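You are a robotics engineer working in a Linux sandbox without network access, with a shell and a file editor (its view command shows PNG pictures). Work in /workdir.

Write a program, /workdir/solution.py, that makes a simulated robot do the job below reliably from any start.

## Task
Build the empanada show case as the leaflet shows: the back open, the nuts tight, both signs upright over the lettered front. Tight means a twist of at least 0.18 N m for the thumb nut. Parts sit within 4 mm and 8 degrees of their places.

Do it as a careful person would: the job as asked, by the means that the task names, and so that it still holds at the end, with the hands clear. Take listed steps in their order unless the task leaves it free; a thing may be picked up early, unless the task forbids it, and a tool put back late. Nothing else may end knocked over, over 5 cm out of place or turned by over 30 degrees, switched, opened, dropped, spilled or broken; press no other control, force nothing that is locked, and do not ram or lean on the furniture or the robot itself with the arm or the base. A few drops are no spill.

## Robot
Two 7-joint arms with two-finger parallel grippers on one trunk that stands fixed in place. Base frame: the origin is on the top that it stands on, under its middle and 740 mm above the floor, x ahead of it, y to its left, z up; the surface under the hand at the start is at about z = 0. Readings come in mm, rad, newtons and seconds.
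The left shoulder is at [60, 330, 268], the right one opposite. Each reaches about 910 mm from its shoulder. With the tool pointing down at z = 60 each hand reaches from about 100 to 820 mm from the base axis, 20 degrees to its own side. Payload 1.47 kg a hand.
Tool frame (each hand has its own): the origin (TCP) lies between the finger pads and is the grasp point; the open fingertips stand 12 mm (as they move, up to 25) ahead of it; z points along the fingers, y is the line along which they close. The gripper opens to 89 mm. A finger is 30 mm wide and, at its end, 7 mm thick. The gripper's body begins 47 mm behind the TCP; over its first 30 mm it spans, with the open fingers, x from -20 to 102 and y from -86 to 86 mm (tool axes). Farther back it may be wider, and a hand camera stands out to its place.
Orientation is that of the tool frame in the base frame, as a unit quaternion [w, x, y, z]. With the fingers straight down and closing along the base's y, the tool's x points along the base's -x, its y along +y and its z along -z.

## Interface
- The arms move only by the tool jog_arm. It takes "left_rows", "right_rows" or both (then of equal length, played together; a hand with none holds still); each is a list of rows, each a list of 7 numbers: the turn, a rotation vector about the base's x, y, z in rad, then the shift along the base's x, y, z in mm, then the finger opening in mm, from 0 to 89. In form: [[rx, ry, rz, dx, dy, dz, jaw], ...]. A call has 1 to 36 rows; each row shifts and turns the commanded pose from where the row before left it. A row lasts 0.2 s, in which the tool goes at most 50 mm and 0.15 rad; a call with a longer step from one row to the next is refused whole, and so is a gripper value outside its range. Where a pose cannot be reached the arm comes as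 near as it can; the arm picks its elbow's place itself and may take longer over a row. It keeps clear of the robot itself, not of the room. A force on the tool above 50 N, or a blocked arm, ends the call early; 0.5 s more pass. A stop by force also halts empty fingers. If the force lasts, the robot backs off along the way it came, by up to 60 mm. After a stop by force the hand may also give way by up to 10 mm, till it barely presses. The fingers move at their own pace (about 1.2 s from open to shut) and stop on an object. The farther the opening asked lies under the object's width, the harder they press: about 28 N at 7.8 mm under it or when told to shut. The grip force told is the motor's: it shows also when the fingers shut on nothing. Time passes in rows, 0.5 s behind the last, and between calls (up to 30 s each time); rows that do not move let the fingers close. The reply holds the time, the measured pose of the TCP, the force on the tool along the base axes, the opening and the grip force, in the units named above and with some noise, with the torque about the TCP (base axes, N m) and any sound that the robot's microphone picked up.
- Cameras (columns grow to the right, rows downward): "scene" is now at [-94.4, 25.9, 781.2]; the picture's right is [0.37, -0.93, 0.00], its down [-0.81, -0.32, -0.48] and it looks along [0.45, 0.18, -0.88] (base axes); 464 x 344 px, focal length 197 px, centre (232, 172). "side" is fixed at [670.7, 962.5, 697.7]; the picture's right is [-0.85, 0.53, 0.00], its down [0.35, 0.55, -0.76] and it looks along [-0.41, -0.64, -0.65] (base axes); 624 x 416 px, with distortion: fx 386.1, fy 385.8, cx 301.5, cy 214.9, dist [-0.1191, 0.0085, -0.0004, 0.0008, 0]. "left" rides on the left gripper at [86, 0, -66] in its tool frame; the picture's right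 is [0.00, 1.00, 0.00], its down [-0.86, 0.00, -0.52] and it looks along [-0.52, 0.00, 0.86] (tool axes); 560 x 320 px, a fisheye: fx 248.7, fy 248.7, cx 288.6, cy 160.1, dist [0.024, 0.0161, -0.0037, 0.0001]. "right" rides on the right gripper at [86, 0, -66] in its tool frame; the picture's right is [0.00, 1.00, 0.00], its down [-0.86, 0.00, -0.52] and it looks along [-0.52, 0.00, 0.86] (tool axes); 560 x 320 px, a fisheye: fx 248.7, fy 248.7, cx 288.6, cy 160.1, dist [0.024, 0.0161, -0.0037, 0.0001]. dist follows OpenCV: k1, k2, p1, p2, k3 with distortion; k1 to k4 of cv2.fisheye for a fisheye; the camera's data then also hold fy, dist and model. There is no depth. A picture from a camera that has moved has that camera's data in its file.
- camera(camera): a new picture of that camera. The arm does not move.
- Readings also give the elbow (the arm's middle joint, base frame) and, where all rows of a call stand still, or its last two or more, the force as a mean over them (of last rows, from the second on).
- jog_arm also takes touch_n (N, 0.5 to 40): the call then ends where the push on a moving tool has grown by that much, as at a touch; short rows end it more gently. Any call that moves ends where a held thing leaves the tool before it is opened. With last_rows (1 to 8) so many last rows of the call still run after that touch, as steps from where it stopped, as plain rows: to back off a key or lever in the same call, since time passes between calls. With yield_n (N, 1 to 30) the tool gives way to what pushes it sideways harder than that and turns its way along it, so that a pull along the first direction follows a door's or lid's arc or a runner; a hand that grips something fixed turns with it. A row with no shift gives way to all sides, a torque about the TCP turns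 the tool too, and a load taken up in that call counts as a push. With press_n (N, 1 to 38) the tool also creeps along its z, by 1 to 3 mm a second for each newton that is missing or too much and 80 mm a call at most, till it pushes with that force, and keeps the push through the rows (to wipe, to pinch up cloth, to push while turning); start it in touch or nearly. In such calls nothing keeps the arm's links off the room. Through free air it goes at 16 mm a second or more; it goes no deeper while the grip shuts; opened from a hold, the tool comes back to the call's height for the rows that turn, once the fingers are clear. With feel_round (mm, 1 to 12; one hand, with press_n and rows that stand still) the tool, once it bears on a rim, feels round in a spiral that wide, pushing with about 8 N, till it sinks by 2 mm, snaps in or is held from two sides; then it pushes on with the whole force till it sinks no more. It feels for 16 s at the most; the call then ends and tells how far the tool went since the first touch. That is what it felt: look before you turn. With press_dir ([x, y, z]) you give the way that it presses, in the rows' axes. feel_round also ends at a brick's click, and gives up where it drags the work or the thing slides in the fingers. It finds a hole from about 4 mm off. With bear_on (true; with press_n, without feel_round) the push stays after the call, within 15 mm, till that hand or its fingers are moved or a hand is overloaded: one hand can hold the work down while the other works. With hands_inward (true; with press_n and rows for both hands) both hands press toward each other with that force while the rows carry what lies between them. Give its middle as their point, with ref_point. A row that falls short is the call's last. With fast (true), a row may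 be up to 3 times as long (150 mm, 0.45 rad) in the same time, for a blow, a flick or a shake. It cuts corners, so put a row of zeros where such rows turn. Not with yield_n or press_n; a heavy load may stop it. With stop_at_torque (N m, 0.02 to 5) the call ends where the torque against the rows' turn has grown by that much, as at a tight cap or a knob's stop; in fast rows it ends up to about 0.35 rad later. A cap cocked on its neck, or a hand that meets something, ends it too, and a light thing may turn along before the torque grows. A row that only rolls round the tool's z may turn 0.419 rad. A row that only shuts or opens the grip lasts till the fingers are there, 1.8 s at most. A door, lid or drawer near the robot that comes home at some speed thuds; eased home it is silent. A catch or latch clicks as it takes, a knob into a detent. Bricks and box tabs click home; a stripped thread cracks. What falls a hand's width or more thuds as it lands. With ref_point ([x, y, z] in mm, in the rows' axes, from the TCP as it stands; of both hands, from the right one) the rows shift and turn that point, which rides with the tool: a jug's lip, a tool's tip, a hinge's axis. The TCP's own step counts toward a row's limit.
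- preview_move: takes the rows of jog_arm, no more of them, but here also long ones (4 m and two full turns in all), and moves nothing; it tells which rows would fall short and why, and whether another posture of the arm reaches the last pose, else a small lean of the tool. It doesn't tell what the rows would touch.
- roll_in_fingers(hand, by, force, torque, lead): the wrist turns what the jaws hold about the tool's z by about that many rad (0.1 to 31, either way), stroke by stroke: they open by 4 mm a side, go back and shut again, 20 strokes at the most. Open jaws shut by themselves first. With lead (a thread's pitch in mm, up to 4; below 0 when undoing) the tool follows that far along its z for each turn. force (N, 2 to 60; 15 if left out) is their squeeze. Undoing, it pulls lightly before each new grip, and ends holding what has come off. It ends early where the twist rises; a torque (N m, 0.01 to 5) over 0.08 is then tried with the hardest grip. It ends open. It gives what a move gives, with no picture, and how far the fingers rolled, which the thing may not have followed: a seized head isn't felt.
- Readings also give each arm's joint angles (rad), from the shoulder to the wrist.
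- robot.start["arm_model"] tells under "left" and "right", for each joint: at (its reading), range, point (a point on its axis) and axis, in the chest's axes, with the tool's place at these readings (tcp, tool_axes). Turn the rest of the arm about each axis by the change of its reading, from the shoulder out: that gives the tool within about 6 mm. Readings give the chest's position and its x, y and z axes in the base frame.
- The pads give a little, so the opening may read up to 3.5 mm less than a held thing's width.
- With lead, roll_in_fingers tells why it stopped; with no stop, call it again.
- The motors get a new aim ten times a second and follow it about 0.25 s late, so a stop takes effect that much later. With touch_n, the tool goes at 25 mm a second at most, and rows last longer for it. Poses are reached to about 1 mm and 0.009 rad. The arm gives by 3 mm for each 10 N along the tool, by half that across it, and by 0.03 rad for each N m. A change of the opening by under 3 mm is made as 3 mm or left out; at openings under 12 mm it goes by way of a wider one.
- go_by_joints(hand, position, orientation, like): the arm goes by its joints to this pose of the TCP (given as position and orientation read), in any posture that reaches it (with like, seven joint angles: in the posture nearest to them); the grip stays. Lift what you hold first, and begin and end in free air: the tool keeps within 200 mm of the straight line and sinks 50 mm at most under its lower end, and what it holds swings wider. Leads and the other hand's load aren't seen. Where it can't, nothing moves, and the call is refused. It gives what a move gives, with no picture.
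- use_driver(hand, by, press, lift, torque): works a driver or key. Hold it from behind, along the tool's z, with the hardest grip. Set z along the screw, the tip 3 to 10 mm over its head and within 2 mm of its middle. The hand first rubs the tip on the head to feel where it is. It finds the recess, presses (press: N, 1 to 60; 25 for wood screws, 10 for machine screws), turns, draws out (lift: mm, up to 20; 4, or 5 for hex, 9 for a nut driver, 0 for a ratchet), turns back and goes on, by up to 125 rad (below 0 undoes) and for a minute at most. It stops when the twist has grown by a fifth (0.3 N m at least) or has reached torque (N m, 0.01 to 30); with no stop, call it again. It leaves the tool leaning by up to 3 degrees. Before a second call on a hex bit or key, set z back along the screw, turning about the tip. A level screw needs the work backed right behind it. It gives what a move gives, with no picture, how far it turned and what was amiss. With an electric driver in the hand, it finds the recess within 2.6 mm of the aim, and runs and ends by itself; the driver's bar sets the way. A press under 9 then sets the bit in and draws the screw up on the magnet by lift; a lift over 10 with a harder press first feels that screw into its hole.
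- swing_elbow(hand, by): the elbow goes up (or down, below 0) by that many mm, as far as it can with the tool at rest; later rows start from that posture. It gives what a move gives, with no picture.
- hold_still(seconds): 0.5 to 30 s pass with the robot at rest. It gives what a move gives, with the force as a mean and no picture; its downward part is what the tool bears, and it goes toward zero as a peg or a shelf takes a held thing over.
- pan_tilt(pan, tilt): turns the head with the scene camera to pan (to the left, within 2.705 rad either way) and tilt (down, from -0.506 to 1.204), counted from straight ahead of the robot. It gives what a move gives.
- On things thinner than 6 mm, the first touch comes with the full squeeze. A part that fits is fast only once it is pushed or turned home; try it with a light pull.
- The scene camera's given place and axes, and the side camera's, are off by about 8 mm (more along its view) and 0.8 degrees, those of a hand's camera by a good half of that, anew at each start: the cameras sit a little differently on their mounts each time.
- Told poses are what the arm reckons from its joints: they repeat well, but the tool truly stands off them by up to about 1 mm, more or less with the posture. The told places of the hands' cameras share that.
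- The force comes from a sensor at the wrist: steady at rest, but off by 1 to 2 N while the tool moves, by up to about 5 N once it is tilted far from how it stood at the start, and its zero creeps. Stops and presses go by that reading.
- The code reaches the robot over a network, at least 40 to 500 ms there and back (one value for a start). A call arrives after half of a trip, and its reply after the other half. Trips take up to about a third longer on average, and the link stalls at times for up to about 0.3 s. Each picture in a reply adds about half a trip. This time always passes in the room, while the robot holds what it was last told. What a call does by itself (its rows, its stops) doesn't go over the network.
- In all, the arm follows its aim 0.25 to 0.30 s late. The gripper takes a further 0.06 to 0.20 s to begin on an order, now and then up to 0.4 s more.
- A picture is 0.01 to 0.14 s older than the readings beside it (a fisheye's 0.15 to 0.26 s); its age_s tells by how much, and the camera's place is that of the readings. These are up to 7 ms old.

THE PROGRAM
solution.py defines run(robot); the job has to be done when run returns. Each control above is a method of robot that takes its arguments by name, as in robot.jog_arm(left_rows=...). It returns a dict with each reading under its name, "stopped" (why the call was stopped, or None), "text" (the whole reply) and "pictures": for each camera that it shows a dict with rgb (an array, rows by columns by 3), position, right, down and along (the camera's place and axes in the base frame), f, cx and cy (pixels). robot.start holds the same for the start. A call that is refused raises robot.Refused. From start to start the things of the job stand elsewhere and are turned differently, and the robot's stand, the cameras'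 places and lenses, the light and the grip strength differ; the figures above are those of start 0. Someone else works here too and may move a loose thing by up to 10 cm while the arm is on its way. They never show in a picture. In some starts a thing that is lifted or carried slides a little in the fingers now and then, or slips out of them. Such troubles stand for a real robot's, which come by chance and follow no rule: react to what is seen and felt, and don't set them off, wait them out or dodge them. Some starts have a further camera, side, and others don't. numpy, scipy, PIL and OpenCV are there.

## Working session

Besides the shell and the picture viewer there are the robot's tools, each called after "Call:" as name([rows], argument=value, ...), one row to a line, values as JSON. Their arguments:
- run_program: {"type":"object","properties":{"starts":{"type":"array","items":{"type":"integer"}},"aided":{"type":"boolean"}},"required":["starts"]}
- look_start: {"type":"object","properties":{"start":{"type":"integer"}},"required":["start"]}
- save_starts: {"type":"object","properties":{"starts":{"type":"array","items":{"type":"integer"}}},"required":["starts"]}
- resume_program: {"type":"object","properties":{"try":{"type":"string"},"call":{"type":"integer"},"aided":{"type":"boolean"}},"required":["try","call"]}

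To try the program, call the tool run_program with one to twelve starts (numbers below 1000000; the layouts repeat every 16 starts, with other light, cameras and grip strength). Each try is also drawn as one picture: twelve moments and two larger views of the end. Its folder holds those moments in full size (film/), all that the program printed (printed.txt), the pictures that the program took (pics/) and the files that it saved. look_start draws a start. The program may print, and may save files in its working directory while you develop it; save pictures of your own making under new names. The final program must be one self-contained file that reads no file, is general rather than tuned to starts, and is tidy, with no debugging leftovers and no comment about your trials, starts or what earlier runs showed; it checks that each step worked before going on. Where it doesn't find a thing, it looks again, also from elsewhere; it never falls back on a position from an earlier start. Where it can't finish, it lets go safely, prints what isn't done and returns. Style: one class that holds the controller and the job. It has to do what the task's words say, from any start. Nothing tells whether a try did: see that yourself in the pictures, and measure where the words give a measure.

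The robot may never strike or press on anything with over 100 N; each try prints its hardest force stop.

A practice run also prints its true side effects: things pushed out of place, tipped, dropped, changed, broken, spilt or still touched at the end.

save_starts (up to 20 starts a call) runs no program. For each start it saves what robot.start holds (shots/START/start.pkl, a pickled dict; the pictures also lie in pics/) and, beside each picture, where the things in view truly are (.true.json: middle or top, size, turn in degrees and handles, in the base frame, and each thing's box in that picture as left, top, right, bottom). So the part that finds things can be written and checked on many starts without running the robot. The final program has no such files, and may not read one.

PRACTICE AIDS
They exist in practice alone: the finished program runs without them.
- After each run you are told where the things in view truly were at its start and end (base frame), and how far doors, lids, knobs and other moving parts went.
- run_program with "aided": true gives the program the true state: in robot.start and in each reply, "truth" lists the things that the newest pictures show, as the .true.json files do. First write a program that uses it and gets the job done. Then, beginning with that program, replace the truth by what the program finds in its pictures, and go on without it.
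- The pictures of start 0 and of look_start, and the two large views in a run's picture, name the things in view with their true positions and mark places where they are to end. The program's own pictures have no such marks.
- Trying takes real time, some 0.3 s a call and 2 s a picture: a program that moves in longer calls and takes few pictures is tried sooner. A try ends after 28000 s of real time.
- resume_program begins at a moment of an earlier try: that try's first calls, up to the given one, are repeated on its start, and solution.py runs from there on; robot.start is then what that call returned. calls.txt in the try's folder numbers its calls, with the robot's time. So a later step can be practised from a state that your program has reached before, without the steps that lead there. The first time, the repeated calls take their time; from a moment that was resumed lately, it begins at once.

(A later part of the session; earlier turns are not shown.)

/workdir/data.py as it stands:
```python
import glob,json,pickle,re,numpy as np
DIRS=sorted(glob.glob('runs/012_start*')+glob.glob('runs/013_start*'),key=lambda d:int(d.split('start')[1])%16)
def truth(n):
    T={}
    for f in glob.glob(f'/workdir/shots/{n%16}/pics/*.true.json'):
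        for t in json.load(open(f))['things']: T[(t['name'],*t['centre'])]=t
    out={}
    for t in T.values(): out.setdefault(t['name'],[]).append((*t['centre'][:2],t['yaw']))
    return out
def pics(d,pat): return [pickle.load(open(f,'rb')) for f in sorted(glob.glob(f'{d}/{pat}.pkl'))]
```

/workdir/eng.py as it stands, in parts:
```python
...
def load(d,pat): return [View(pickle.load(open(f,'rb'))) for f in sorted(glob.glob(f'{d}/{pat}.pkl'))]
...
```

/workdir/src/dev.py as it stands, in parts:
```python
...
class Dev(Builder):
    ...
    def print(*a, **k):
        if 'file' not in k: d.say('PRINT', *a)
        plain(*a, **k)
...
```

```bash
cd /workdir; cat src/c_job.py
```

```text
    # ---------------------------------------------------------------- keeping track of things

    def look(self):
        self.call('hold_still', seconds=0.5)
        return self.develop(self.call('camera', camera=self.hand)['pictures'][self.hand], self.tool(), self.read('width'))

    def identify(self, kind, views, count):
        """Up to so many loose things of a kind, found by colour and borne out by their edges."""
        taken = [('base', self.case)] + [(thing.kind, thing.where) for thing in self.loose]
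        parts = [(kind, pose())] + [(part, pose(x, y, SIZE[kind][2])) for part, x, y in RACKS.get(kind, [])]
        found = []
        for score, rough in self.spot(kind, views, taken, count + 2 * (kind in RACKS)):
            fits = [self.fit(parts, rough @ pose(yaw=turn), views, (8, 8, 0, 0, 0, 0 if kind in ROUND else 4))
                    for turn in (turns(kind) if kind in RACKS else [0])]
            where, quality = max(fits, key=lambda fit: fit[1])
            if score + quality > 0.8:
                found.append((score + quality, where))
        return [Thing(kind, where) for _, where in sorted(found, key=lambda f: -f[0])[:count]]

    def calibrate(self, views):
        """Finds the base, with its front towards the robot, and measures the camera's mount on it."""
        score, base = self.spot('base', views, [])[0]
        if score < 0.4:
            raise Trouble('the base is not in sight')
        base = base @ pose(yaw=180 * (base[:2, 1] @ base[:2, 3] < 0))
        for turn in (90, 0, -90, 180):
            tool = base @ pose(z=CRUISE - 30, yaw=turn) @ pose(x=-60) @ DOWN
            self.travel(tool)
            views = views + [self.look()]
        self.case = self.align_camera(views, base)

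    def survey(self):
        """Looks over the whole table and takes stock of what is not built in yet."""
        views = []
        for x, y, yaw in SURVEY:
            self.travel(pose(x, y, CRUISE + 55, yaw=yaw) @ pose(pitch=12) @ DOWN)
            views.append(self.look())
        if self.case is None:
            self.calibrate(views)
        elif not self.track_case(views):
            self.seek_case(views)
        self.loose = []
        for kind, count in (('roof', 1), ('pane rack', 1), ('post rack', 1), ('sign rack', 1),
                            ('tray', 1), ('tea light', 2), ('nut', 4)):
            count -= len(self.has(kind))
            self.loose += self.identify(kind, views, count) if count else []
        for rack in [thing for thing in self.loose if thing.kind in RACKS]:
            for kind, x, y in RACKS[rack.kind]:
                slot = pose(x, y, SIZE[rack.kind][2])
                where, quality = self.fit(kind, rack.where @ slot, views, (2, 2, 0, 0, 0, 1))
                if kind in PANES and quality > 0.2:  # glass is hard to see, so it is placed by its rack
                    self.loose.append(Thing(kind, rack.where @ slot, [(rack.kind, inv(slot))]))
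                elif quality > 0.55:
                    self.loose.append(Thing(kind, where))

    def has(self, kind):
        return [thing for thing in self.built if thing.kind == kind]

    def landmarks(self):
        """The parts of the case that show where it stands, as far as it is built."""
        tips = [('rod tip', pose(x, y)) for x, y in RODS]
        if self.has('roof'):
            return [('roof', pose(z=EAVES))] + tips
        rods = [('rod', place) for _, place in tips if all(apart(place, post.where) > 1 for post in self.has('post'))]
        rings = [] if self.has('tray') else [('ring', pose(x, 0, DECK)) for x in RINGS]
        return [('base', pose())] + tips + rods + rings

    def track_case(self, views, doubt=(3, 3, 0, 0, 0, 1)):
        """Follows small shifts of the case; tells whether it is still there."""
        where, quality = self.fit(self.landmarks(), self.case, views, doubt)
        if quality > 0.4:
            self.case = where
        return quality > 0.4

    def seek_case(self, views):
        kind, height = ('roof', EAVES) if self.has('roof') else ('base', 0)
        _, rough = self.spot(kind, views, [], floor=height)[0]
        self.case = rough @ pose(z=-height, yaw=180 * (rough[:2, 0] @ self.case[:2, 0] < 0))
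        if not self.track_case(views, (8, 8, 0, 0, 0, 4)):
            raise Trouble('the case is not in sight')

    def track_loose(self, thing):
        """Takes a new look at a thing on the table."""
        doubt = (7, 7, 0, 0, 0, 0 if thing.kind in ROUND else 4)
        where, quality = self.fit(thing.marks or thing.kind, thing.where, [self.look()], doubt)
        if quality < 0.35:
            raise Trouble(f'the {thing.kind} is not where it was')
        thing.where = where

    def track_held(self, view):
        """Measures how far the held thing has slid down in the fingers, then masks it out of the view."""
        kind = self.held.kind
        if kind not in PANES:
            where, quality = self.fit(kind, view.tool @ pose(z=6) @ self.hold, [view], (0, 0, 10, 0, 0, 0), view.tool)
            if quality > 0.4:
                self.hold = inv(view.tool) @ where
        self.mask_held(view, kind, self.hold)

    def mask_held(self, view, kind, hold):
        half_x, half_y, height = np.add(SIZE[kind], 1)
        self.hide(view, at(view.tool @ hold, block((-half_x, -half_y, 0), (half_x, half_y, height), 10)))

    # ---------------------------------------------------------------- taking and setting down

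    def grasps(self, thing):
        """All ways to take a thing; leaning ones pivot near the low corner of the fingertips."""
        height = GRASP[thing.kind][0]
        upright = [pose(z=height, yaw=turn) for turn in turns(thing.kind)]
        if self.strain(thing.where @ upright[0] @ DOWN) > 0 and thing.kind not in PANES:
            leaning = [grasp @ pose(z=-23.5, pitch=lean) @ pose(-8 * np.sign(lean), 0, 25)
                       for grasp in upright for lean in (-30, -22, -12, 12, 22, 30)]
            upright += leaning
        return [thing.where @ grasp @ DOWN for grasp in upright]

    def take(self, thing):
        """Picks a thing up, looking at it from high up and from close by."""
        kind = thing.kind
        height, width, opening = GRASP[kind]
        grasp = inv(thing.where) @ self.go_over(self.grasps(thing), opening, thing)
        hover = pose(z=height - max(top for *_, top in bulk(kind)) - 40)
        self.jaw = opening
        for _ in range(2):
            self.track_loose(thing)
            self.move(thing.where @ grasp @ hover)
        if self.touch(thing.where @ grasp, 5, 5):
            raise Trouble(f'the fingers met something at the {kind}')
        self.grip(width - 9)
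        if not self.gripping(kind):
            raise Trouble(f'the fingers missed the {kind}')
        self.loose = [other for other in self.loose if other is not thing]
        self.held, self.hold = thing, inv(grasp)
        self.move(pose(z=22) @ self.aim, 6)
        self.rise()

    def release(self):
        """Lets go and draws the hand back."""
        thing, self.held = self.held, None
        self.grip(GRASP[thing.kind][2])
        self.move(self.aim @ pose(z=-30), 15)
        self.rise()

    def fetch(self, kind):
        """Takes a thing of a kind with the fingers straight down, moving it to the bench first if need be."""
        things = [thing for thing in self.loose if thing.kind == kind]
        if not things:
            raise Trouble(f'no {kind} is in sight')
        thing = min(things, key=lambda thing: apart(thing.where, self.case))
        self.take(thing)
        if self.hold[2, 2] > -0.995:
            self.set_down()
            self.take(thing)

    def set_down(self):
        """Stands the held thing on a free patch of the table."""
        thing = self.held
        spots = [self.bench @ pose(x, y, yaw=turn) for x, y in ((0, 0), (70, -40), (-70, -40)) for turn in range(0, 360, 45)]
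        tool = self.go_over([spot @ inv(self.hold) for spot in spots], GRASP[thing.kind][2])
        self.move(pose(z=15) @ tool)
        self.touch(pose(z=-4) @ tool, 2)
        thing.where = tool @ self.hold
        self.loose.append(thing)
        self.release()

    # ---------------------------------------------------------------- building

    def bring(self, place, entry):
        """Carries the held thing to just over the entry, the height at which it first meets the case."""
        kind = self.held.kind
        options = [self.case @ place @ pose(yaw=turn) @ inv(self.hold) for turn in ([0] if kind == 'roof' else turns(kind))]
        place = inv(self.case) @ self.go_over(options, GRASP[kind][2]) @ self.hold
        hover = pose(z=entry + 14 - place[2, 3])
        for close in (False, True)[:1 + (entry + GRASP[kind][0] < CRUISE - 70)]:
            view = self.look()
            self.track_held(view)
            hidden = kind in ('tray', 'roof') or (close and kind == 'tea light')
            if not hidden and not self.track_case([view]):
                raise Trouble('the case is not where it was')
            self.move(hover @ self.case @ place @ inv(self.hold))

    def above(self, level):
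        """How far the held thing's underside is over a level."""
        return (self.tool() @ self.hold)[2, 3] - level

    def sink(self, level, force, step=3):
        """Lowers the held thing till it touches or is a little under a level; tells whether it got there."""
        if self.above(level) > -4:
            self.touch(pose(z=-self.above(level) - 5) @ self.aim, force, step)
        if self.above(level) > 2.5:  # it may have slid in the fingers
            self.track_held(self.look())
        return self.above(level) < 2.5

    def enter(self, entry):
        """Lowers the held thing into the mouth of its place, feeling round where it bears on the rim."""
        for radius in (3, 5):
            if self.sink(entry - 5, 3) or self.sink(entry - 5, 6, 2):
                return
            self.feel(radius)
        if not self.sink(entry - 5, 6, 2):
            raise Trouble(f'the {self.held.kind} found no way in')

    def settle(self, level, nudges=()):
        """Lowers the held thing till it stands on its seat, nudging it where it catches."""
        if self.above(level) > 30:
            self.sink(level + 20, 7, 5)
        start = self.aim
        for nudge in (None, *nudges):
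            if nudge is not None:
                self.move(pose(z=self.aim[2, 3] + 2 - start[2, 3]) @ start @ nudge)
            if self.sink(level, 6, 2):
                if self.above(level) < -3.5:
                    raise Trouble(f'the {self.held.kind} met no seat')
                return
        raise Trouble(f'the {self.held.kind} would not go home')

    def insert(self, place, entry):
        self.bring(place, entry)
        self.enter(entry)
        self.settle(place[2, 3])

    def set_light(self, place):
        self.insert(place, DECK + 6)

    def set_tray(self, place):
        self.insert(place, LEDGE + 9)

    def set_post(self, place):
        """Threads the post on its rod and brings its foot down inside the bracket at the deck's corner."""
        self.bring(place, ROD_TOP)
        self.enter(ROD_TOP)
        x, y, _ = self.aim[:3, :3].T @ self.case[:3, :3] @ -np.sign(place[:3, 3])  # inward, in the tool's axes
        self.settle(DECK, [pose(roll=-lean * y, pitch=lean * x, yaw=turn)
                           for lean, turn in ((0.6, 0), (0.6, 2), (0.6, -2), (1.1, 0), (-0.5, 0))])

    def set_pane(self, place):
        """Dips one corner into its slot, slides it to the slot's back, and levels the pane into the other slot."""
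        self.bring(place, EAVES + 10)
        half = SIZE[self.held.kind][0]
        corner = self.aim @ self.hold @ pose(x=half)
        corner[2, 3] = EAVES
        slant = np.degrees(4 / half)

        def posed(along, across, height, slant=slant, swing=0):
            return corner @ pose(along, across, height, yaw=swing) @ pose(pitch=slant) @ pose(x=-half) @ inv(self.hold)

        def dipped(tool):
            return at(inv(corner) @ tool @ self.hold, [half, 0, 0])

        self.move(posed(0, 8, 24), 10)
        if not self.touch(posed(0, 8, -6), 2, 3):  # down on the post: the pane may have slid in the fingers
            raise Trouble('the pane met no post')
        self.hold = pose(z=dipped(self.tool())[2]) @ self.hold
        self.move(posed(0, 8, 3))
        self.move(posed(-0.7, 0, 3), 4)
        if not self.touch(posed(9, 0, 3), 2, 1):  # along to the rod, which stands in the post's middle
            raise Trouble('the pane met no rod')
        along = dipped(self.tool())[0] - 5.5
        for across in SEARCH:
            self.move(posed(along, across, 3), 10)
            if not self.touch(posed(along, across, -4.5), 2, 2):
                break
        else:
            raise Trouble('the pane found no slot')
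        self.touch(posed(along + 5, across, -4.5), 2, 1)
        along = dipped(self.aim)[0] - 0.3
        for swing in np.degrees(np.array(SEARCH) / (2 * half)):
            self.move(posed(along, across, -4.5, slant, swing), 2)
            self.touch(posed(along, across, -6, 0, swing), 2.5, 1)
            if at(self.tool() @ self.hold, [-half, 0, 0])[2] < EAVES - 3:
                break
        else:
            raise Trouble('the pane found no second slot')
        self.touch(posed(along - 0.7, across, -25, 0, swing), 4, 3)
        self.settle(DECK)

    def set_roof(self, place):
        self.insert(place, ROD_TOP)

    def set_sign(self, place):
        self.insert(place, EAVES + 17)

    def set_nut(self, place):
        self.bring(place, ROD_TOP)
        self.enter(ROD_TOP)
        self.screw(place)

    def screw(self, place):
        """Runs the nut down with long strokes of the wrist and a light grip, then tightens it."""
        nut, self.held = self.held, None
        width = GRASP['nut'][1]
        bearing, distance, height, twist = self.polar(self.aim)
        twists = np.arange(-165, 166, 5)
        fits = [place[1, 3] < 0 or self.upright(bearing, distance, height, t)[:3, 0] @ self.case[:3, 1] < 0.4 for t in twists]
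        span = max((list(run) for fit, run in itertools.groupby(zip(twists, fits), key=lambda pair: pair[1]) if fit), key=len)
        first, last = span[-1][0], span[0][0]
        floor = ROOF_TOP + GRASP['nut'][0]
        height = self.tool()[2, 3]

        def stroke(start, end, low, step=23):
            count = int(abs(end - start) / step) + 1
            return [self.upright(bearing, distance, low, t) for t in np.linspace(start, end, count + 1)[1:]]

        turned = 0
        while turned < 11 * 360:
            twist, was = self.polar(self.aim)[3], self.aim[2, 3]
            path = [self.aim, pose(z=9) @ self.aim, *stroke(twist, first, was + 9)]
            height = max(floor, height - PITCH * (first - last) / 360)
            path += [self.upright(bearing, distance, height, first)] * 2
            self.follow(path, [width + 8] * (len(path) - 1) + [width - 3])
            if not self.follow(stroke(first, last, height), stop_at_torque=0.06):
                break
            turned += first - last
        else:
            raise Trouble('the nut never came tight')
        self.call('roll_in_fingers', hand=self.hand, by=3, torque=TIGHT, lead=PITCH)
        self.aim, self.held = self.tool(), nut

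    def put_back(self):
        """Sets the held thing down where it was taken from."""
        thing = self.held
        self.go_over([thing.where @ inv(self.hold)], GRASP[thing.kind][2])
        self.track_held(self.look())
        self.move(pose(z=35) @ thing.where @ inv(self.hold))
        self.sink(thing.where[2, 3], 4)
        self.loose.append(thing)
        self.release()

    def attempt(self, kind, place, method, again):
        if again and self.held:
            self.put_back()
        if again or not any(thing.kind == kind for thing in self.loose):
            self.survey()
        self.fetch(kind)
        try:
            method(place)
        except Trouble as trouble:
            if not self.gripping(kind):
                raise
            print(f'{kind}: {trouble}')
            self.rise()
            method(place)
        self.release()
        self.built.append(Thing(kind, place))
        view = self.look()
        self.track_case([view])
        self.fit(kind, self.case @ place, [view], (3, 3, 0, 0, 0, 0 if kind in ROUND else 3))

    def build_in(self, kind, place, method):
        """One step of the leaflet."""
        for again in range(3):
            try:
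                return self.attempt(kind, place, method, again)
            except Trouble as trouble:
                print(f'{kind}: {trouble}')
                if not (self.held and self.gripping(kind)):
                    self.held = None
                    self.grip(GRASP[kind][2])
                self.rise()
        raise Trouble(f'the {kind} is not in place')

    def steps(self):
        yield from (('tea light', pose(x, 0, DECK), self.set_light) for x in RINGS)
        yield 'tray', pose(z=LEDGE), self.set_tray
        yield from (('post', pose(x, y, DECK), self.set_post) for x, y in RODS)
        yield from (('short pane', pose(x, 0, DECK, yaw=90), self.set_pane) for x in (-RODS[0][0], RODS[0][0]))
        yield 'long pane', pose(0, RODS[0][1], DECK), self.set_pane
        yield 'roof', pose(z=EAVES), self.set_roof
        yield from (('nut', pose(x, y, ROOF_TOP), self.set_nut) for x, y in RODS)
        yield from ((kind, pose(x, y, ROOF_TOP), self.set_sign) for kind, (x, y) in HOLDERS.items())

    def run(self):
        self.use('right')
        self.travel(self.upright(-65, 470, CRUISE + 85, 35))
        self.use('left')
        self.survey()
        self.bench = next(thing.where for thing in self.loose if thing.kind == 'roof')
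        for step in self.steps():
            self.build_in(*step)


def run(robot):
    Builder(robot).run()
```

```bash
cd /workdir; cat src/dev.py; cat off.py; cat lg; cat show.py
```

```text
# ======================================================================== development wrapper
import pickle, time, traceback
np.set_printoptions(precision=1, suppress=True, linewidth=250)
NAMES = {'roof': 'show case roof', 'tray': 'warming tray', 'tea light': 'tea light', 'nut': 'thumb nut', 'post': 'slotted post',
         'base': 'show case base', 'black sign': 'black flavour sign', 'yellow sign': 'yellow flavour sign',
         'long pane': 'long pane', 'short pane': 'short pane'}


class Dev(Builder):
    def __init__(s, robot):
        s.log = open('log.txt', 'w'); s.views = []; s.fits = []; s.truth = []; s.known = {}; s.quiet = 0
        super().__init__(robot)

    def say(s, *a):
        print('%6.1f' % s.reading['time'], *a, file=s.log, flush=True)

    def call(s, control, **k):
        try: r = super().call(control, **k)
        except s.robot.Refused as e:
            s.say('REFUSED', control, e, k.get('position')); raise
        extra = [l for l in r['text'].split('\n') if not l.startswith(('left_', 'right_', 'chest', 'time', 'head', 'stops so far', 'every row', 'left joints allow', 'right joints allow'))]
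        extra = [l.split('; the commanded')[0].replace('the force on the tool changed by as much as was asked', 'TOUCH').replace(' (left hand)', '') for l in extra]
        if r.get('truth') is not None:
            s.truth = r['truth']['things'] if isinstance(r['truth'], dict) else r['truth']
        if control not in ('camera', 'hold_still', 'preview_move') or (extra and control != 'camera'):
            rows = k.get(s.hand + '_rows', [])
            opts = {a: b for a, b in k.items() if a not in ('left_rows', 'right_rows', 'position', 'orientation', 'like', 'hand')}
            t = s.tool(); p = s.polar(t)
            loc = '' if s.case is None or apart(t, s.case) > 150 else 'case%s' % at(inv(s.case), t[:3, 3])[:2]
            s.say('  ', control[:4], len(rows) or '', opts or '', t[:3, 3], loc, 'tw%.0f' % p[3], 'j3 %.2f' % s.read('joint angles')[2], 'w', s.read('width'),
                  'F', np.array(s.read('ft_force')), 'T', s.read('torque'), *extra)
        return r

    def look(s):
        v = super().look(); v.index = len(s.views)
        cv2.imwrite('v%03d.png' % v.index, v.lens['rgb'][:, :, ::-1])
        s.views.append(dict(lens={k: x for k, x in v.lens.items() if k != 'rgb'}, tool=v.tool, width=s.read('width'), truth=s.truth, time=s.reading['time'],
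                            held=s.held and (s.held.kind, s.hold)))
        if s.held:
            k = s.held.kind; T = [t for t in s.truth if t['name'] == NAMES[k]]
            h = max(b[4] for b in bulk(k)) / 2; c = at(v.tool @ s.hold, [0, 0, h])
            if T:
                t = min(T, key=lambda t: norm(np.array(t['centre']) - c))
                s.say('   truth in hand', (np.array(t['centre']) - c) @ v.tool[:3, :3], 'tilt', t['tilt'])
        return v

    def fit(s, kind, guess, views, doubt, frame=None):
        w, q = super().fit(kind, guess, views, doubt, frame)
        parts = kind; kind = kind if isinstance(kind, str) else 'base' if guess is s.case else kind[0][0]; kind = ('long pane' if abs(parts[0][1][0, 3]) < 1 else 'short pane') if kind == 'pane rack' and len(parts) == 1 else kind
        s.fits.append(dict(parts=parts, kind=kind, guess=guess, views=[v.index for v in views], doubt=doubt, frame=frame, where=w, q=q, mount=s.mount, white=s.white))
        f = guess if frame is None else frame
        d = difference(inv(f) @ guess, inv(f) @ w); e = ''
        T = [t for v in views for t in s.views[v.index]['truth'] if t['name'] == NAMES.get(kind)]
        if T and frame is None:
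            t = min(T, key=lambda t: norm(t['centre'][:2] - w[:2, 3])); m = 15 if kind in ROUND else 90
            e = 'vs truth %s %.1f z%.0f tilt %s' % (w[:2, 3] - t['centre'][:2], 0 if kind in ROUND else (heading(w) - t['yaw'] + m / 2) % m - m / 2, t['foot_top_z'][0], t['tilt'])
        if len(views) == 1 or kind in RACKS or kind == 'base' or kind.endswith('pane'): s.say(' fit#%d' % (len(s.fits) - 1), kind, 'v%d' % views[-1].index, 'q%.2f' % q, w[:2, 3], 'd', d[np.flatnonzero(doubt)], 'HELD' if frame is not None else '', e)
        return w, q

    def spot(s, kind, *a, **k):
        r = super().spot(kind, *a, **k); s.say(' spot', kind, *['%.2f%s' % (q, w[:2, 3]) for q, w in r]); return r

    def build_in(s, kind, place, method):
        s.say('=====', kind, place[:2, 3])
        try: super().build_in(kind, place, method)
        except Exception:
            print('GAVE UP', kind, traceback.format_exc(limit=-1)[-200:])
            if s.held: s.put_back()

    def survey(s):
        n = len(s.views); super().survey(); seen = {}
        for v in s.views[n:]:
            for t in v['truth']: seen[t['name'], tuple(t['centre'])] = t
        for t in seen.values():
            if t['tilt'] > 3 and t['name'] in NAMES.values(): print('TILTED', t['name'], t['centre'], 'case', at(inv(s.case), t['centre']), t['tilt'], t['foot_top_z'])

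    def fetch(s, kind):
        if not any(t.kind == kind for t in s.loose): raise RuntimeError('none in sight')
        super().fetch(kind)

    def steps(s):
        T = s.robot.start.get('truth') or []; T = T['things'] if isinstance(T, dict) else T
        n = [{(400, 195): 0, (408, 194): 1, (390, 235): 2, (374, 225): 3, (388, 212): 4, (413, 204): 5, (376, 225): 6, (392, 220): 7, (414, 203): 8, (399, 227): 9, (390, 171): 10, (358, 229): 11, (404, 237): 12, (369, 212): 13, (396, 210): 14, (399, 220): 15}.get(tuple(map(int, t['centre'][:2]))) for t in T if t['name'] == 'show case base']
        only = ONLY(n[0]) if callable(ONLY) else ONLY
        return [step for k, step in enumerate(super().steps()) if only is None or k in only]


def run(robot):
    global print
    d = Dev(robot); plain = print
    def print(*a, **k):
        if 'file' not in k: d.say('PRINT', *a)
        plain(*a, **k)
    try: d.run()
    except Exception: print(traceback.format_exc(limit=-2)[-400:])
    d.say('END'); plain('built', len(d.built)); plain('end', d.reading['time'], [t.kind for t in d.built][-1:])
    pickle.dump((d.views, d.fits), open('log.pkl', 'wb'))
import os; os.environ["OPENBLAS_NUM_THREADS"]="1"
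import sys,time; sys.path.insert(0,'/workdir')
exec(''.join(open('/workdir/src/%s.py'%n).read() for n in ('a_head','b_move','b_see','c_job')))
from data import *
from eng import save
np.set_printoptions(precision=2,suppress=True,linewidth=220)
START=pickle.load(open('/workdir/shots/0/start.pkl','rb'))
def mk(): return Builder(SimpleNamespace(start=START))
def dv(s,p):
    T=pose(*p['tool'][0]); T[:3,:3]=p['tool'][1]; return s.develop(p,T,p['width'])
def six(T): return np.r_[T[:3,3],np.degrees(Rotation.from_matrix(T[:3,:3]).as_rotvec())]
def xyw(T): return np.r_[T[:2,3],heading(T)]
def draw(s,v,items,sc=2,crop=None):
    im=cv2.resize(np.clip(v.rgb*(0.7+0.4*v.free[...,None]),0,255).astype(np.uint8),None,fx=sc,fy=sc,interpolation=cv2.INTER_CUBIC); c=np.array(im.shape[1::-1])/2
    for kind,T in items:
        p=s.probe(v,kind,T,2)
        if not len(p.points): continue
        o,f=s.peaks(p); c=((p.pixels.min(0)+p.pixels.max(0))/2+.5)*sc
        for u,oo,ff in zip(p.pixels,o,f): cv2.circle(im,tuple(int(round(a)) for a in (u+.5)*sc-.5),1,(0,255,0) if ff and abs(oo)<1 else (255,0,255),-1)
    if crop: im=cv2.getRectSubPix(im,(crop,crop),tuple(map(float,c)))
    return im[::-1,::-1].copy()
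class Run:
    def __init__(r,d):
        r.d=glob.glob('/workdir/runs/'+d)[0]; r.views,r.fits=pickle.load(open(r.d+'/log.pkl','rb')); r.s=mk(); r.s.mount=r.fits[-1]['mount']; r.s.white=r.fits[-1]['white']
    def view(r,i,mask=False):
        m=r.views[i]; v=r.s.develop(dict(m['lens'],rgb=cv2.imread(r.d+'/v%03d.png'%i)[:,:,::-1]),m['tool'],m['width']); v.index=i
        if mask and m['held']: r.s.mask_held(v,*m['held'])
        return v
    def refit(r,k,**o):
        f={**r.fits[k],**o}; return r.s.fit(f.get('parts',f['kind']),f['guess'],[r.view(i,f['frame'] is None) for i in f['views']],f['doubt'],f['frame'])
    def show(r,k,sc=2,crop=None,again=False,which=-1):
        f=r.fits[k]; w,q=r.refit(k) if again else (f['where'],f['q'])
        im=draw(r.s,r.view(f['views'][which],f['frame'] is None),[(f.get('parts',f['kind']),w)],sc,crop); cv2.putText(im,'%s #%d %s %.2f'%(r.d.split('start')[1],k,f['kind'],q),(4,14),0,.5,(0,255,255),1); return im
def terr(r,f,w):
    from types import SimpleNamespace as N
    NAMES = {'roof': 'show case roof', 'tray': 'warming tray', 'tea light': 'tea light', 'nut': 'thumb nut', 'post': 'slotted post','base': 'show case base', 'black sign': 'black flavour sign', 'yellow sign': 'yellow flavour sign','long pane': 'long pane', 'short pane': 'short pane'}
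    T=[t for i in f['views'] for t in r.views[i]['truth'] if t['name']==NAMES.get(f['kind'])]
    if not T: return None
    t=min(T,key=lambda t:norm(t['centre'][:2]-w[:2,3])); return np.r_[w[:2,3]-t['centre'][:2],(heading(w)-t['yaw']+45)%90-45]
def resid(r,k,w=None):
    f=r.fits[k]; w=r.refit(k)[0] if w is None else w; out=[]
    for i in f['views']:
        p=r.s.probe(r.view(i,f['frame'] is None),f.get('parts',f['kind']),w,3); o,fo=r.s.peaks(p)
        if len(o): out.append(np.c_[at(inv(w),p.points),o,fo,p.contrast.max(1),norm(p.points-p.view.told[:3,3],axis=1)/250])
    return np.vstack(out)
#!/bin/bash
sed -E -e 's/left joints allow a turn about the tool.s z of: \[[^]]*\]//; s/  */ /g; s/\[ /[/g; s/j3 [-0-9.]* //; s/\{.touch_n.: ([0-9.]*)\}/t\1/; s/stopped in row/stop/; s/, /,/g; s/jog_ //' "$@" | grep -v -E "fit#[0-9]* [a-z]* rack| spot "
import sys,cv2,numpy as np
# show.py out cols scale files...   (hand pictures are turned upright)
out,cols,sc=sys.argv[1],int(sys.argv[2]),float(sys.argv[3])
ims=[]
for f in sys.argv[4:]:
    i=cv2.imread(f)
    if i.shape[:2]==(320,560): i=i[::-1,::-1]
    i=cv2.resize(i,None,fx=sc,fy=sc,interpolation=cv2.INTER_CUBIC)
    cv2.putText(i,f.split('/')[-1][:-4],(5,16),0,0.55,(0,255,255),1)
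    ims.append(i)
h=max(i.shape[0] for i in ims); w=max(i.shape[1] for i in ims)
M=np.zeros(((len(ims)+cols-1)//cols*h,cols*w,3),np.uint8)
for k,i in enumerate(ims): M[(k//cols)*h:(k//cols)*h+i.shape[0],(k%cols)*w:(k%cols)*w+i.shape[1]]=i
cv2.imwrite(out,M)
```

```bash
cd /workdir; ls runs/016_start36 | head -20; ls runs/016_start36/film; ls start0/pics; ./lg runs/016_start36/log.txt | sed -n '/===== roof/,/===== nut/p' | head -60; ./lg runs/016_start36/log.txt | sed -n '/===== black/,$p' | head -70
```

```text
calls.txt
film
film.png
log.pkl
log.txt
pics
printed.txt
solution.py
v000.png
v001.png
v002.png
v003.png
v004.png
v005.png
v006.png
v007.png
v008.png
v009.png
v010.png
v011.png
00_0s.png
01_45s.png
02_121s.png
03_167s.png
04_234s.png
05_351s.png
06_541s.png
07_746s.png
08_954s.png
09_1123s.png
10_1389s.png
11_1578s.png
000_left.json
000_left.png
000_right.json
000_right.png
000_scene.json
000_scene.png
000_side.json
000_side.png
 623.9 ===== roof [0. 0.]
 627.0 go_b [501.3 509.6 315.3] tw-141 w 23.9 F [-0.4 0. 0.1] T [0.01,-0.07,0.0]
 628.1 fit#150 roof v71 q0.96 [501.2 510.7] d [0.3 0.1 -0. ] vs truth [0.2 0.7] 0.1 z0 tilt 0
 631.1 7 [500.7 511.3 74.9] tw-141 w 46.0 F [-0.4 0.2 0. ] T [-0.02,-0.06,-0.01]
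 632.2 fit#151 roof v72 q0.55 [501.9 514.6] d [-3.8 -1.3 0.5] vs truth [0.9 4.6] 0.7 z0 tilt 0
 633.4 1 [502.1 515. 75.1] tw-141 w 46.0 F [-0.4 0. 0.1] T [0.01,-0.07,0.0]
 635.6 8 t5 [502.1 515.3 36.4] tw-141 w 46.0 F [-0.4 0. 0.2] T [0.01,-0.08,0.01]
 637.5 1 [501.9 515.2 36.3] tw-141 w 20.0 F [-0.1 -0.1 1.1] T [-0.2,-0.04,-0.05]
 638.9 4 [501.4 514.9 57.9] tw-141 w 20.0 F [-0.3 0. -2.4] T [0.01,-0.07,0.0]
 640.9 7 [501.6 514.9 314.4] tw-141 w 20.0 F [-0.2 -0.1 -2.7] T [0.03,-0.07,0.01]
 644.0 12 [387.2 212.7 315.8] case[-0.4 -0.4] tw-60 w 20.0 F [-0.1 0.3 -2.2] T [-0.01,-0.03,0.02]
 645.2 truth in hand [5.1 4.5 0.7] tilt 0
 645.2 fit#152 roof v73 q0.34 [387.6 212.8] d [1.1] HELD 
 646.6 3 [387.5 212.9 217.4] case[-0.5 -0. ] tw-60 w 20.0 F [-0.6 0.1 -2. ] T [0.0,-0.12,-0.01]
 647.7 truth in hand [5.3 4.4 1. ] tilt 0
 647.7 fit#153 roof v74 q0.35 [387.5 212.9] d [1.] HELD 
 648.7 1 [387.4 213.1 217.5] case[-0.8 -0.1] tw-60 w 20.0 F [-0.5 0.2 -2.1] T [-0.01,-0.09,-0.01]
 650.8 9 t3 [387.9 213. 203.3] case[-0.6 0.4] tw-60 w 20.0 F [-0.5 0. -2.2] T [0.02,-0.1,0.0] stop 7: TOUCH
 651.9 truth in hand [5.2 4.1 1. ] tilt 0
 651.9 fit#154 roof v75 q0.36 [388.2 212.8] d [1.2] HELD 
 653.5 6 t6 [388.2 213. 203.3] case[-0.5 0.7] tw-60 w 20.0 F [-0.6 0.1 -2.1] T [0.01,-0.12,0.0] stop 4: TOUCH
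 654.6 truth in hand [5.2 4.4 1. ] tilt 0
 654.6 fit#155 roof v76 q0.35 [388.5 212.8] d [1.] HELD 
 662.0 3 {'press_n': 8,'feel_round': 3} [390.1 217. 182.3] case[-4.1 3.2] tw-61 w 20.0 F [-0.5 0. -2. ] T [0.0,-0.09,0.0] the left tool went since the first touch: [1.2,4.0,-20.9] stop 3: it sank and bears again,or is held from two sides
 663.3 3 t6 [390.2 217.2 182.3] case[-4.3 3.4] tw-61 w 20.0 F [-0.4 -0.1 -2.3] T [0.02,-0.08,0.0] stop 3: TOUCH
 664.8 1 [390.3 217.2 182.4] case[-4.3 3.5] tw-61 w 45.5 F [-0.3 0.1 0. ] T [-0.01,-0.06,0.0]
 666.0 3 [390.1 217.3 212.1] case[-4.4 3.3] tw-61 w 45.5 F [-0.7 0.1 -0.2] T [0.0,-0.11,-0.01]
 668.0 3 [389.9 216.5 314.3] case[-3.7 3. ] tw-61 w 45.5 F [-0.6 0. -0.1] T [0.01,-0.1,0.0]
 669.1 fit#156 base v77 q0.75 [386.1 213.7] d [-1.6 -1.2 -0.1] vs truth [-1.9 1.7] 0.2 z0 tilt 0
 669.1 fit#157 roof v77 q0.75 [386.1 213.7] d [-0. 0. -0.] vs truth [-0.9 2.7] 0.2 z147 tilt 0
 669.1 ===== nut [102. -62.]
1385.2 ===== black sign [-42. -52.]
1388.0 go_b [132.8 104.6 315. ] tw-7 w 46.0 F [-1.3 -0.1 0.8] T [0.03,-0.19,0.0]
1389.1 fit#200 black sign v108 q0.69 [133.5 103.4] d [1.1 -0.4 1.9] vs truth [-0.5 -0.6] 2.1 z8 tilt 0
1391.1 6 [134. 103.4 91.1] tw-5 w 23.9 F [-1.1 -0.6 0.5] T [0.1,-0.17,0.0]
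1392.2 fit#201 black sign v109 q0.85 [134. 104.4] d [-0.8 0.7 -1.8] vs truth [0. 0.4] 0.3 z8 tilt 0
1393.1 1 [134.5 104.3 92.1] tw-7 w 23.9 F [-1.2 -0.6 0.5] T [0.11,-0.18,0.0]
1395.3 8 t5 [134.1 104. 53.1] tw-7 w 23.9 F [-1.2 -0.5 0.7] T [0.08,-0.19,0.0]
1397.0 1 [134.2 104.1 53. ] tw-7 w 6.0 F [-1.3 -0.5 0.7] T [0.08,-0.2,0.01]
1398.4 4 [134.2 104.6 75.1] tw-7 w 6.0 F [-1.3 -0.4 0.2] T [0.07,-0.2,0.01]
1400.3 6 [134.1 104.6 314.4] tw-7 w 6.0 F [-1. -0.5 0.4] T [0.07,-0.16,0.0]
1406.2 26 [329.1 246.3 314.1] case[-42. -51.7] tw118 w 6.0 F [-1.3 -0.6 0.5] T [0.1,-0.2,0.0]
1407.4 truth in hand [0.7 0.2 -0.8] tilt 0
1407.4 fit#202 black sign v110 q0.00 [328.9 246.2] d [0.] HELD 
1407.4 fit#203 base v110 q0.70 [387.6 214.2] d [0.1 0.1 -0. ] vs truth [-0.4 2.2] 0.3 z0 tilt 0
1408.8 3 [329.3 246.2 223.5] case[-42. -51.7] tw118 w 6.0 F [-1.2 -0.6 0.5] T [0.09,-0.18,0.0]
1409.9 truth in hand [0.8 0.1 -0.7] tilt 0
1409.9 fit#204 black sign v111 q0.94 [329. 246.1] d [-10.5] HELD 
1409.9 fit#205 base v111 q0.23 [388.1 213.9] d [0.4 0.4 -0.8] vs truth [0.1 1.9] -0.4 z0 tilt 0
1409.9 PRINT black sign: the case is not where it was
1411.3 3 [329.1 246.3 313.8] case[-42.1 -51.8] tw118 w 6.0 F [-1.2 -0.4 0.3] T [0.08,-0.18,-0.01]
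1412.8 4 [329.3 246.1 314.2] case[-41.9 -51.7] tw118 w 6.0 F [-1.3 -0.4 0.2] T [0.07,-0.2,-0.01]
1413.9 truth in hand [1. -0.1 3.7] tilt 0
1413.9 fit#206 black sign v112 q0.00 [329.2 246. ] d [0.] HELD 
1413.9 fit#207 base v112 q0.69 [387.8 214. ] d [0.2 0.1 0. ] vs truth [-0.2 2. ] 0.4 z0 tilt 0
1415.3 3 [328.9 245.4 219. ] case[-41.5 -52.3] tw118 w 6.0 F [-1.3 -0.5 0.6] T [0.07,-0.2,0.0]
1416.4 truth in hand [0.6 0.4 3.5] tilt 0
1416.4 fit#208 black sign v113 q0.00 [328.6 245.3] d [0.] HELD 
1416.4 fit#209 base v113 q0.37 [386.3 213.6] d [0.1 -1.5 -0.6] vs truth [-1.7 1.6] -0.2 z0 tilt 0
1416.4 PRINT black sign: the case is not where it was
1417.8 3 [328.4 245.9 313.8] case[-42.1 -52.7] tw118 w 6.0 F [-1.4 -0.6 0.7] T [0.11,-0.22,-0.01]
1423.7 26 [133.3 104.1 314.7] tw-7 w 6.0 F [-1.1 -0.5 0.4] T [0.09,-0.17,0.0]
1424.8 truth in hand [0.1 -0.3 4.2] tilt 0
1424.8 fit#210 black sign v114 q0.00 [133.8 104.1] d [0.] HELD 
1426.8 6 [133.8 104.8 84.2] tw-7 w 6.0 F [-1.3 -0.3 0.5] T [0.06,-0.2,0.01]
1430.0 14 t4 [134. 103.4 53.3] tw-7 w 6.0 F [-1.1 -0.4 1.1] T [0.08,-0.17,-0.01] stop 13: TOUCH
1431.2 truth in hand [-0.2 -0. 3.8] tilt 0
1431.2 fit#211 black sign v115 q0.00 [134.1 103.9] d [0.] HELD 
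1432.5 1 [133.9 103.8 53.3] tw-7 w 23.9 F [-1.2 -0.4 0.6] T [0.07,-0.19,0.0]
1433.7 3 [133.7 104.7 82.9] tw-7 w 23.9 F [-1.1 -0.6 0.3] T [0.1,-0.17,-0.01]
1435.5 6 [133.6 104.4 314.6] tw-7 w 23.9 F [-1. -0.6 0.4] T [0.09,-0.17,-0.01]
1439.2 go_b [399.5 559.8 369.8] tw-34 w 23.9 F [-1.2 -0.5 0.7] T [0.08,-0.16,0.01]
1443.6 go_b [299.9 400. 369.8] tw-106 w 23.9 F [-1. -0.6 0.7] T [0.11,-0.16,0.03]
1448.1 go_b [400. 300. 370.3] case[-82.4 27.5] tw5 w 23.9 F [-1.2 -0.4 0.4] T [0.07,-0.17,0.0]
1452.4 go_b [299.9 199.9 370. ] case[-2. -89.] tw118 w 23.9 F [-1. -0.5 0.6] T [0.06,-0.16,-0.04]
1455.9 go_b [220.3 -19.3 370.1] tw156 w 23.9 F [-1.1 -0.5 0.6] T [0.06,-0.17,-0.05]
1460.5 go_b [299.6 -169.8 370.1] tw64 w 23.9 F [-1. -0.3 0.7] T [0.04,-0.14,0.0]
1463.1 go_b [380. 0.3 370.7] tw46 w 23.9 F [-1. -0.6 0.7] T [0.1,-0.15,0.01]
1464.2 fit#212 base v122 q0.67 [387.4 213.6] d [0.4 -0.4 -0.2] vs truth [-0.6 1.6] 0.2 z0 tilt 0
1464.2 fit#237 long pane v122 q0.04 [114.5 515.7] d [-0. -0.1 0.8] vs truth [-212.5 314.7] 17.4 z27 tilt 0
1464.2 fit#238 short pane v122 q0.00 [134.6 576.1] d [0. -0. 0.] vs truth [-234.4 263.1] 16.5 z27 tilt 0
1464.2 fit#239 short pane v122 q0.13 [219.1 517.1] d [-0.5 -4.3 0.4] vs truth [-149.9 204.1] 17.0 z27 tilt 0
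1487.9 go_b [133.6 104.7 314.8] tw-7 w 23.9 F [-1.1 -0.4 0.8] T [0.08,-0.17,-0.01]
1489.1 fit#246 black sign v123 q0.96 [133.5 104. ] d [0.3 -0.1 0. ] vs truth [-0.5 0. ] 0.0 z8 tilt 0
1491.1 6 [134. 104. 92.2] tw-7 w 23.9 F [-1.1 -0.5 0.9] T [0.08,-0.18,-0.01]
1492.2 fit#247 black sign v124 q0.83 [133.8 104.5] d [-0.5 0.3 -0.4] vs truth [-0.2 0.5] -0.3 z8 tilt 0
1493.1 1 [134.4 104.9 92. ] tw-7 w 23.9 F [-1.1 -0.5 0.7] T [0.09,-0.19,0.0]
1495.4 8 t5 [133.8 105. 53.2] tw-7 w 23.9 F [-1.2 -0.5 0.8] T [0.08,-0.19,-0.01]
1496.8 1 [133.8 105.1 53.2] tw-7 w 6.0 F [-1.1 -0.5 0.7] T [0.09,-0.18,-0.01]
1498.2 4 [134.2 105.2 75.7] tw-8 w 6.0 F [-1.1 -0.5 0.3] T [0.08,-0.17,-0.01]
1500.1 6 [133.4 105.8 313.6] tw-7 w 6.0 F [-1. -0.6 0.3] T [0.1,-0.16,-0.01]
1506.0 26 [328.6 246.1 314.3] case[-42.4 -52.2] tw118 w 6.0 F [-1.3 -0.7 0.3] T [0.12,-0.2,-0.01]
1507.1 truth in hand [2. -0.2 -0.7] tilt 0
1507.1 fit#248 black sign v125 q0.00 [328.6 246.2] d [0.] HELD 
1507.1 fit#249 base v125 q0.74 [387.8 214. ] d [-0.4 0.5 0.1] vs truth [-0.2 2. ] 0.3 z0 tilt 0
1508.6 3 [329.3 246.7 223.8] case[-42.6 -51.7] tw117 w 6.0 F [-1.2 -0.5 0.6] T [0.1,-0.2,-0.01]
1509.7 truth in hand [2.3 0.4 -0.4] tilt 0
1509.7 fit#250 black sign v126 q0.00 [329.1 246.8] d [0.] HELD 
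1509.7 fit#251 base v126 q0.41 [389.7 214.5] d [-0.1 1.9 -0.6] vs truth [1.7 2.5] -0.3 z0 tilt 0
1510.7 1 [331.6 247.7 223.2] case[-42.5 -51.7] tw117 w 6.0 F [-1.3 -0.6 0.4] T [0.11,-0.2,0.0]
1512.6 8 t3 [331.5 247.3 211.2] case[-42.2 -51.8] tw117 w 6.0 F [-1.3 -0.5 1.2] T [0.05,-0.19,-0.01] stop 7: TOUCH
```

View /workdir/start0/pics/000_scene.png

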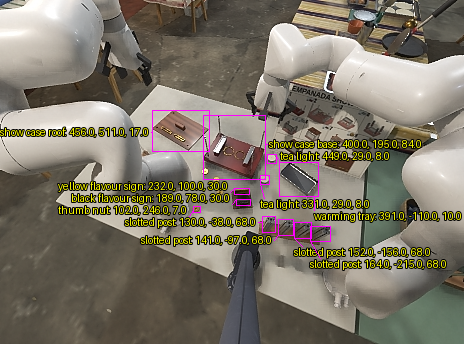

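```bash
cd /workdir; python3 show.py v/a.png 2 1.6 runs/016_start36/v071.png runs/016_start36/v072.png runs/016_start36/v073.png runs/016_start36/v074.png runs/016_start36/v077.png runs/016_start36/v111.png; python3 - <<'E'
import pickle
v,f=pickle.load(open('/workdir/runs/016_start36/log.pkl','rb'))
for t in v[71]['truth']:
    if 'roof' in t['name']: print(t)
for t in v[-1]['truth']:
    if 'roof' in t['name'] or 'sign' in t['name'] or 'base' in t['name'] or 'nut' in t['name']: print(t)
E
```

```text
{'name': 'show case roof', 'centre': [501.0, 510.0, 17.0], 'size': [240.0, 160.0, 34.0], 'yaw': -119.0, 'tilt': 0, 'foot_top_z': [0.0, 34.0]}
{'name': 'show case base', 'centre': [388.0, 212.0, 84.0], 'size': [240.0, 160.0, 167.0], 'yaw': -80.0, 'tilt': 0, 'foot_top_z': [0.0, 167.0]}
{'name': 'show case roof', 'centre': [388.0, 213.0, 164.0], 'size': [240.0, 160.0, 34.0], 'yaw': -80.0, 'tilt': 0, 'foot_top_z': [147.0, 181.0]}
{'name': 'black flavour sign', 'centre': [329.0, 245.0, 177.0], 'size': [56.0, 6.0, 44.0], 'yaw': 100.0, 'tilt': 0, 'foot_top_z': [155.0, 199.0]}
{'name': 'yellow flavour sign', 'centre': [344.0, 162.0, 177.0], 'size': [56.0, 6.0, 44.0], 'yaw': 101.0, 'tilt': 0, 'foot_top_z': [155.0, 199.0]}
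{'name': 'thumb nut', 'centre': [467.0, 123.0, 161.0], 'size': [26.0, 26.0, 13.0], 'yaw': 174.0, 'tilt': 0, 'foot_top_z': [155.0, 168.0]}
{'name': 'thumb nut', 'centre': [308.0, 301.0, 161.0], 'size': [26.0, 26.0, 13.0], 'yaw': -47.0, 'tilt': 0, 'foot_top_z': [155.0, 168.0]}
```

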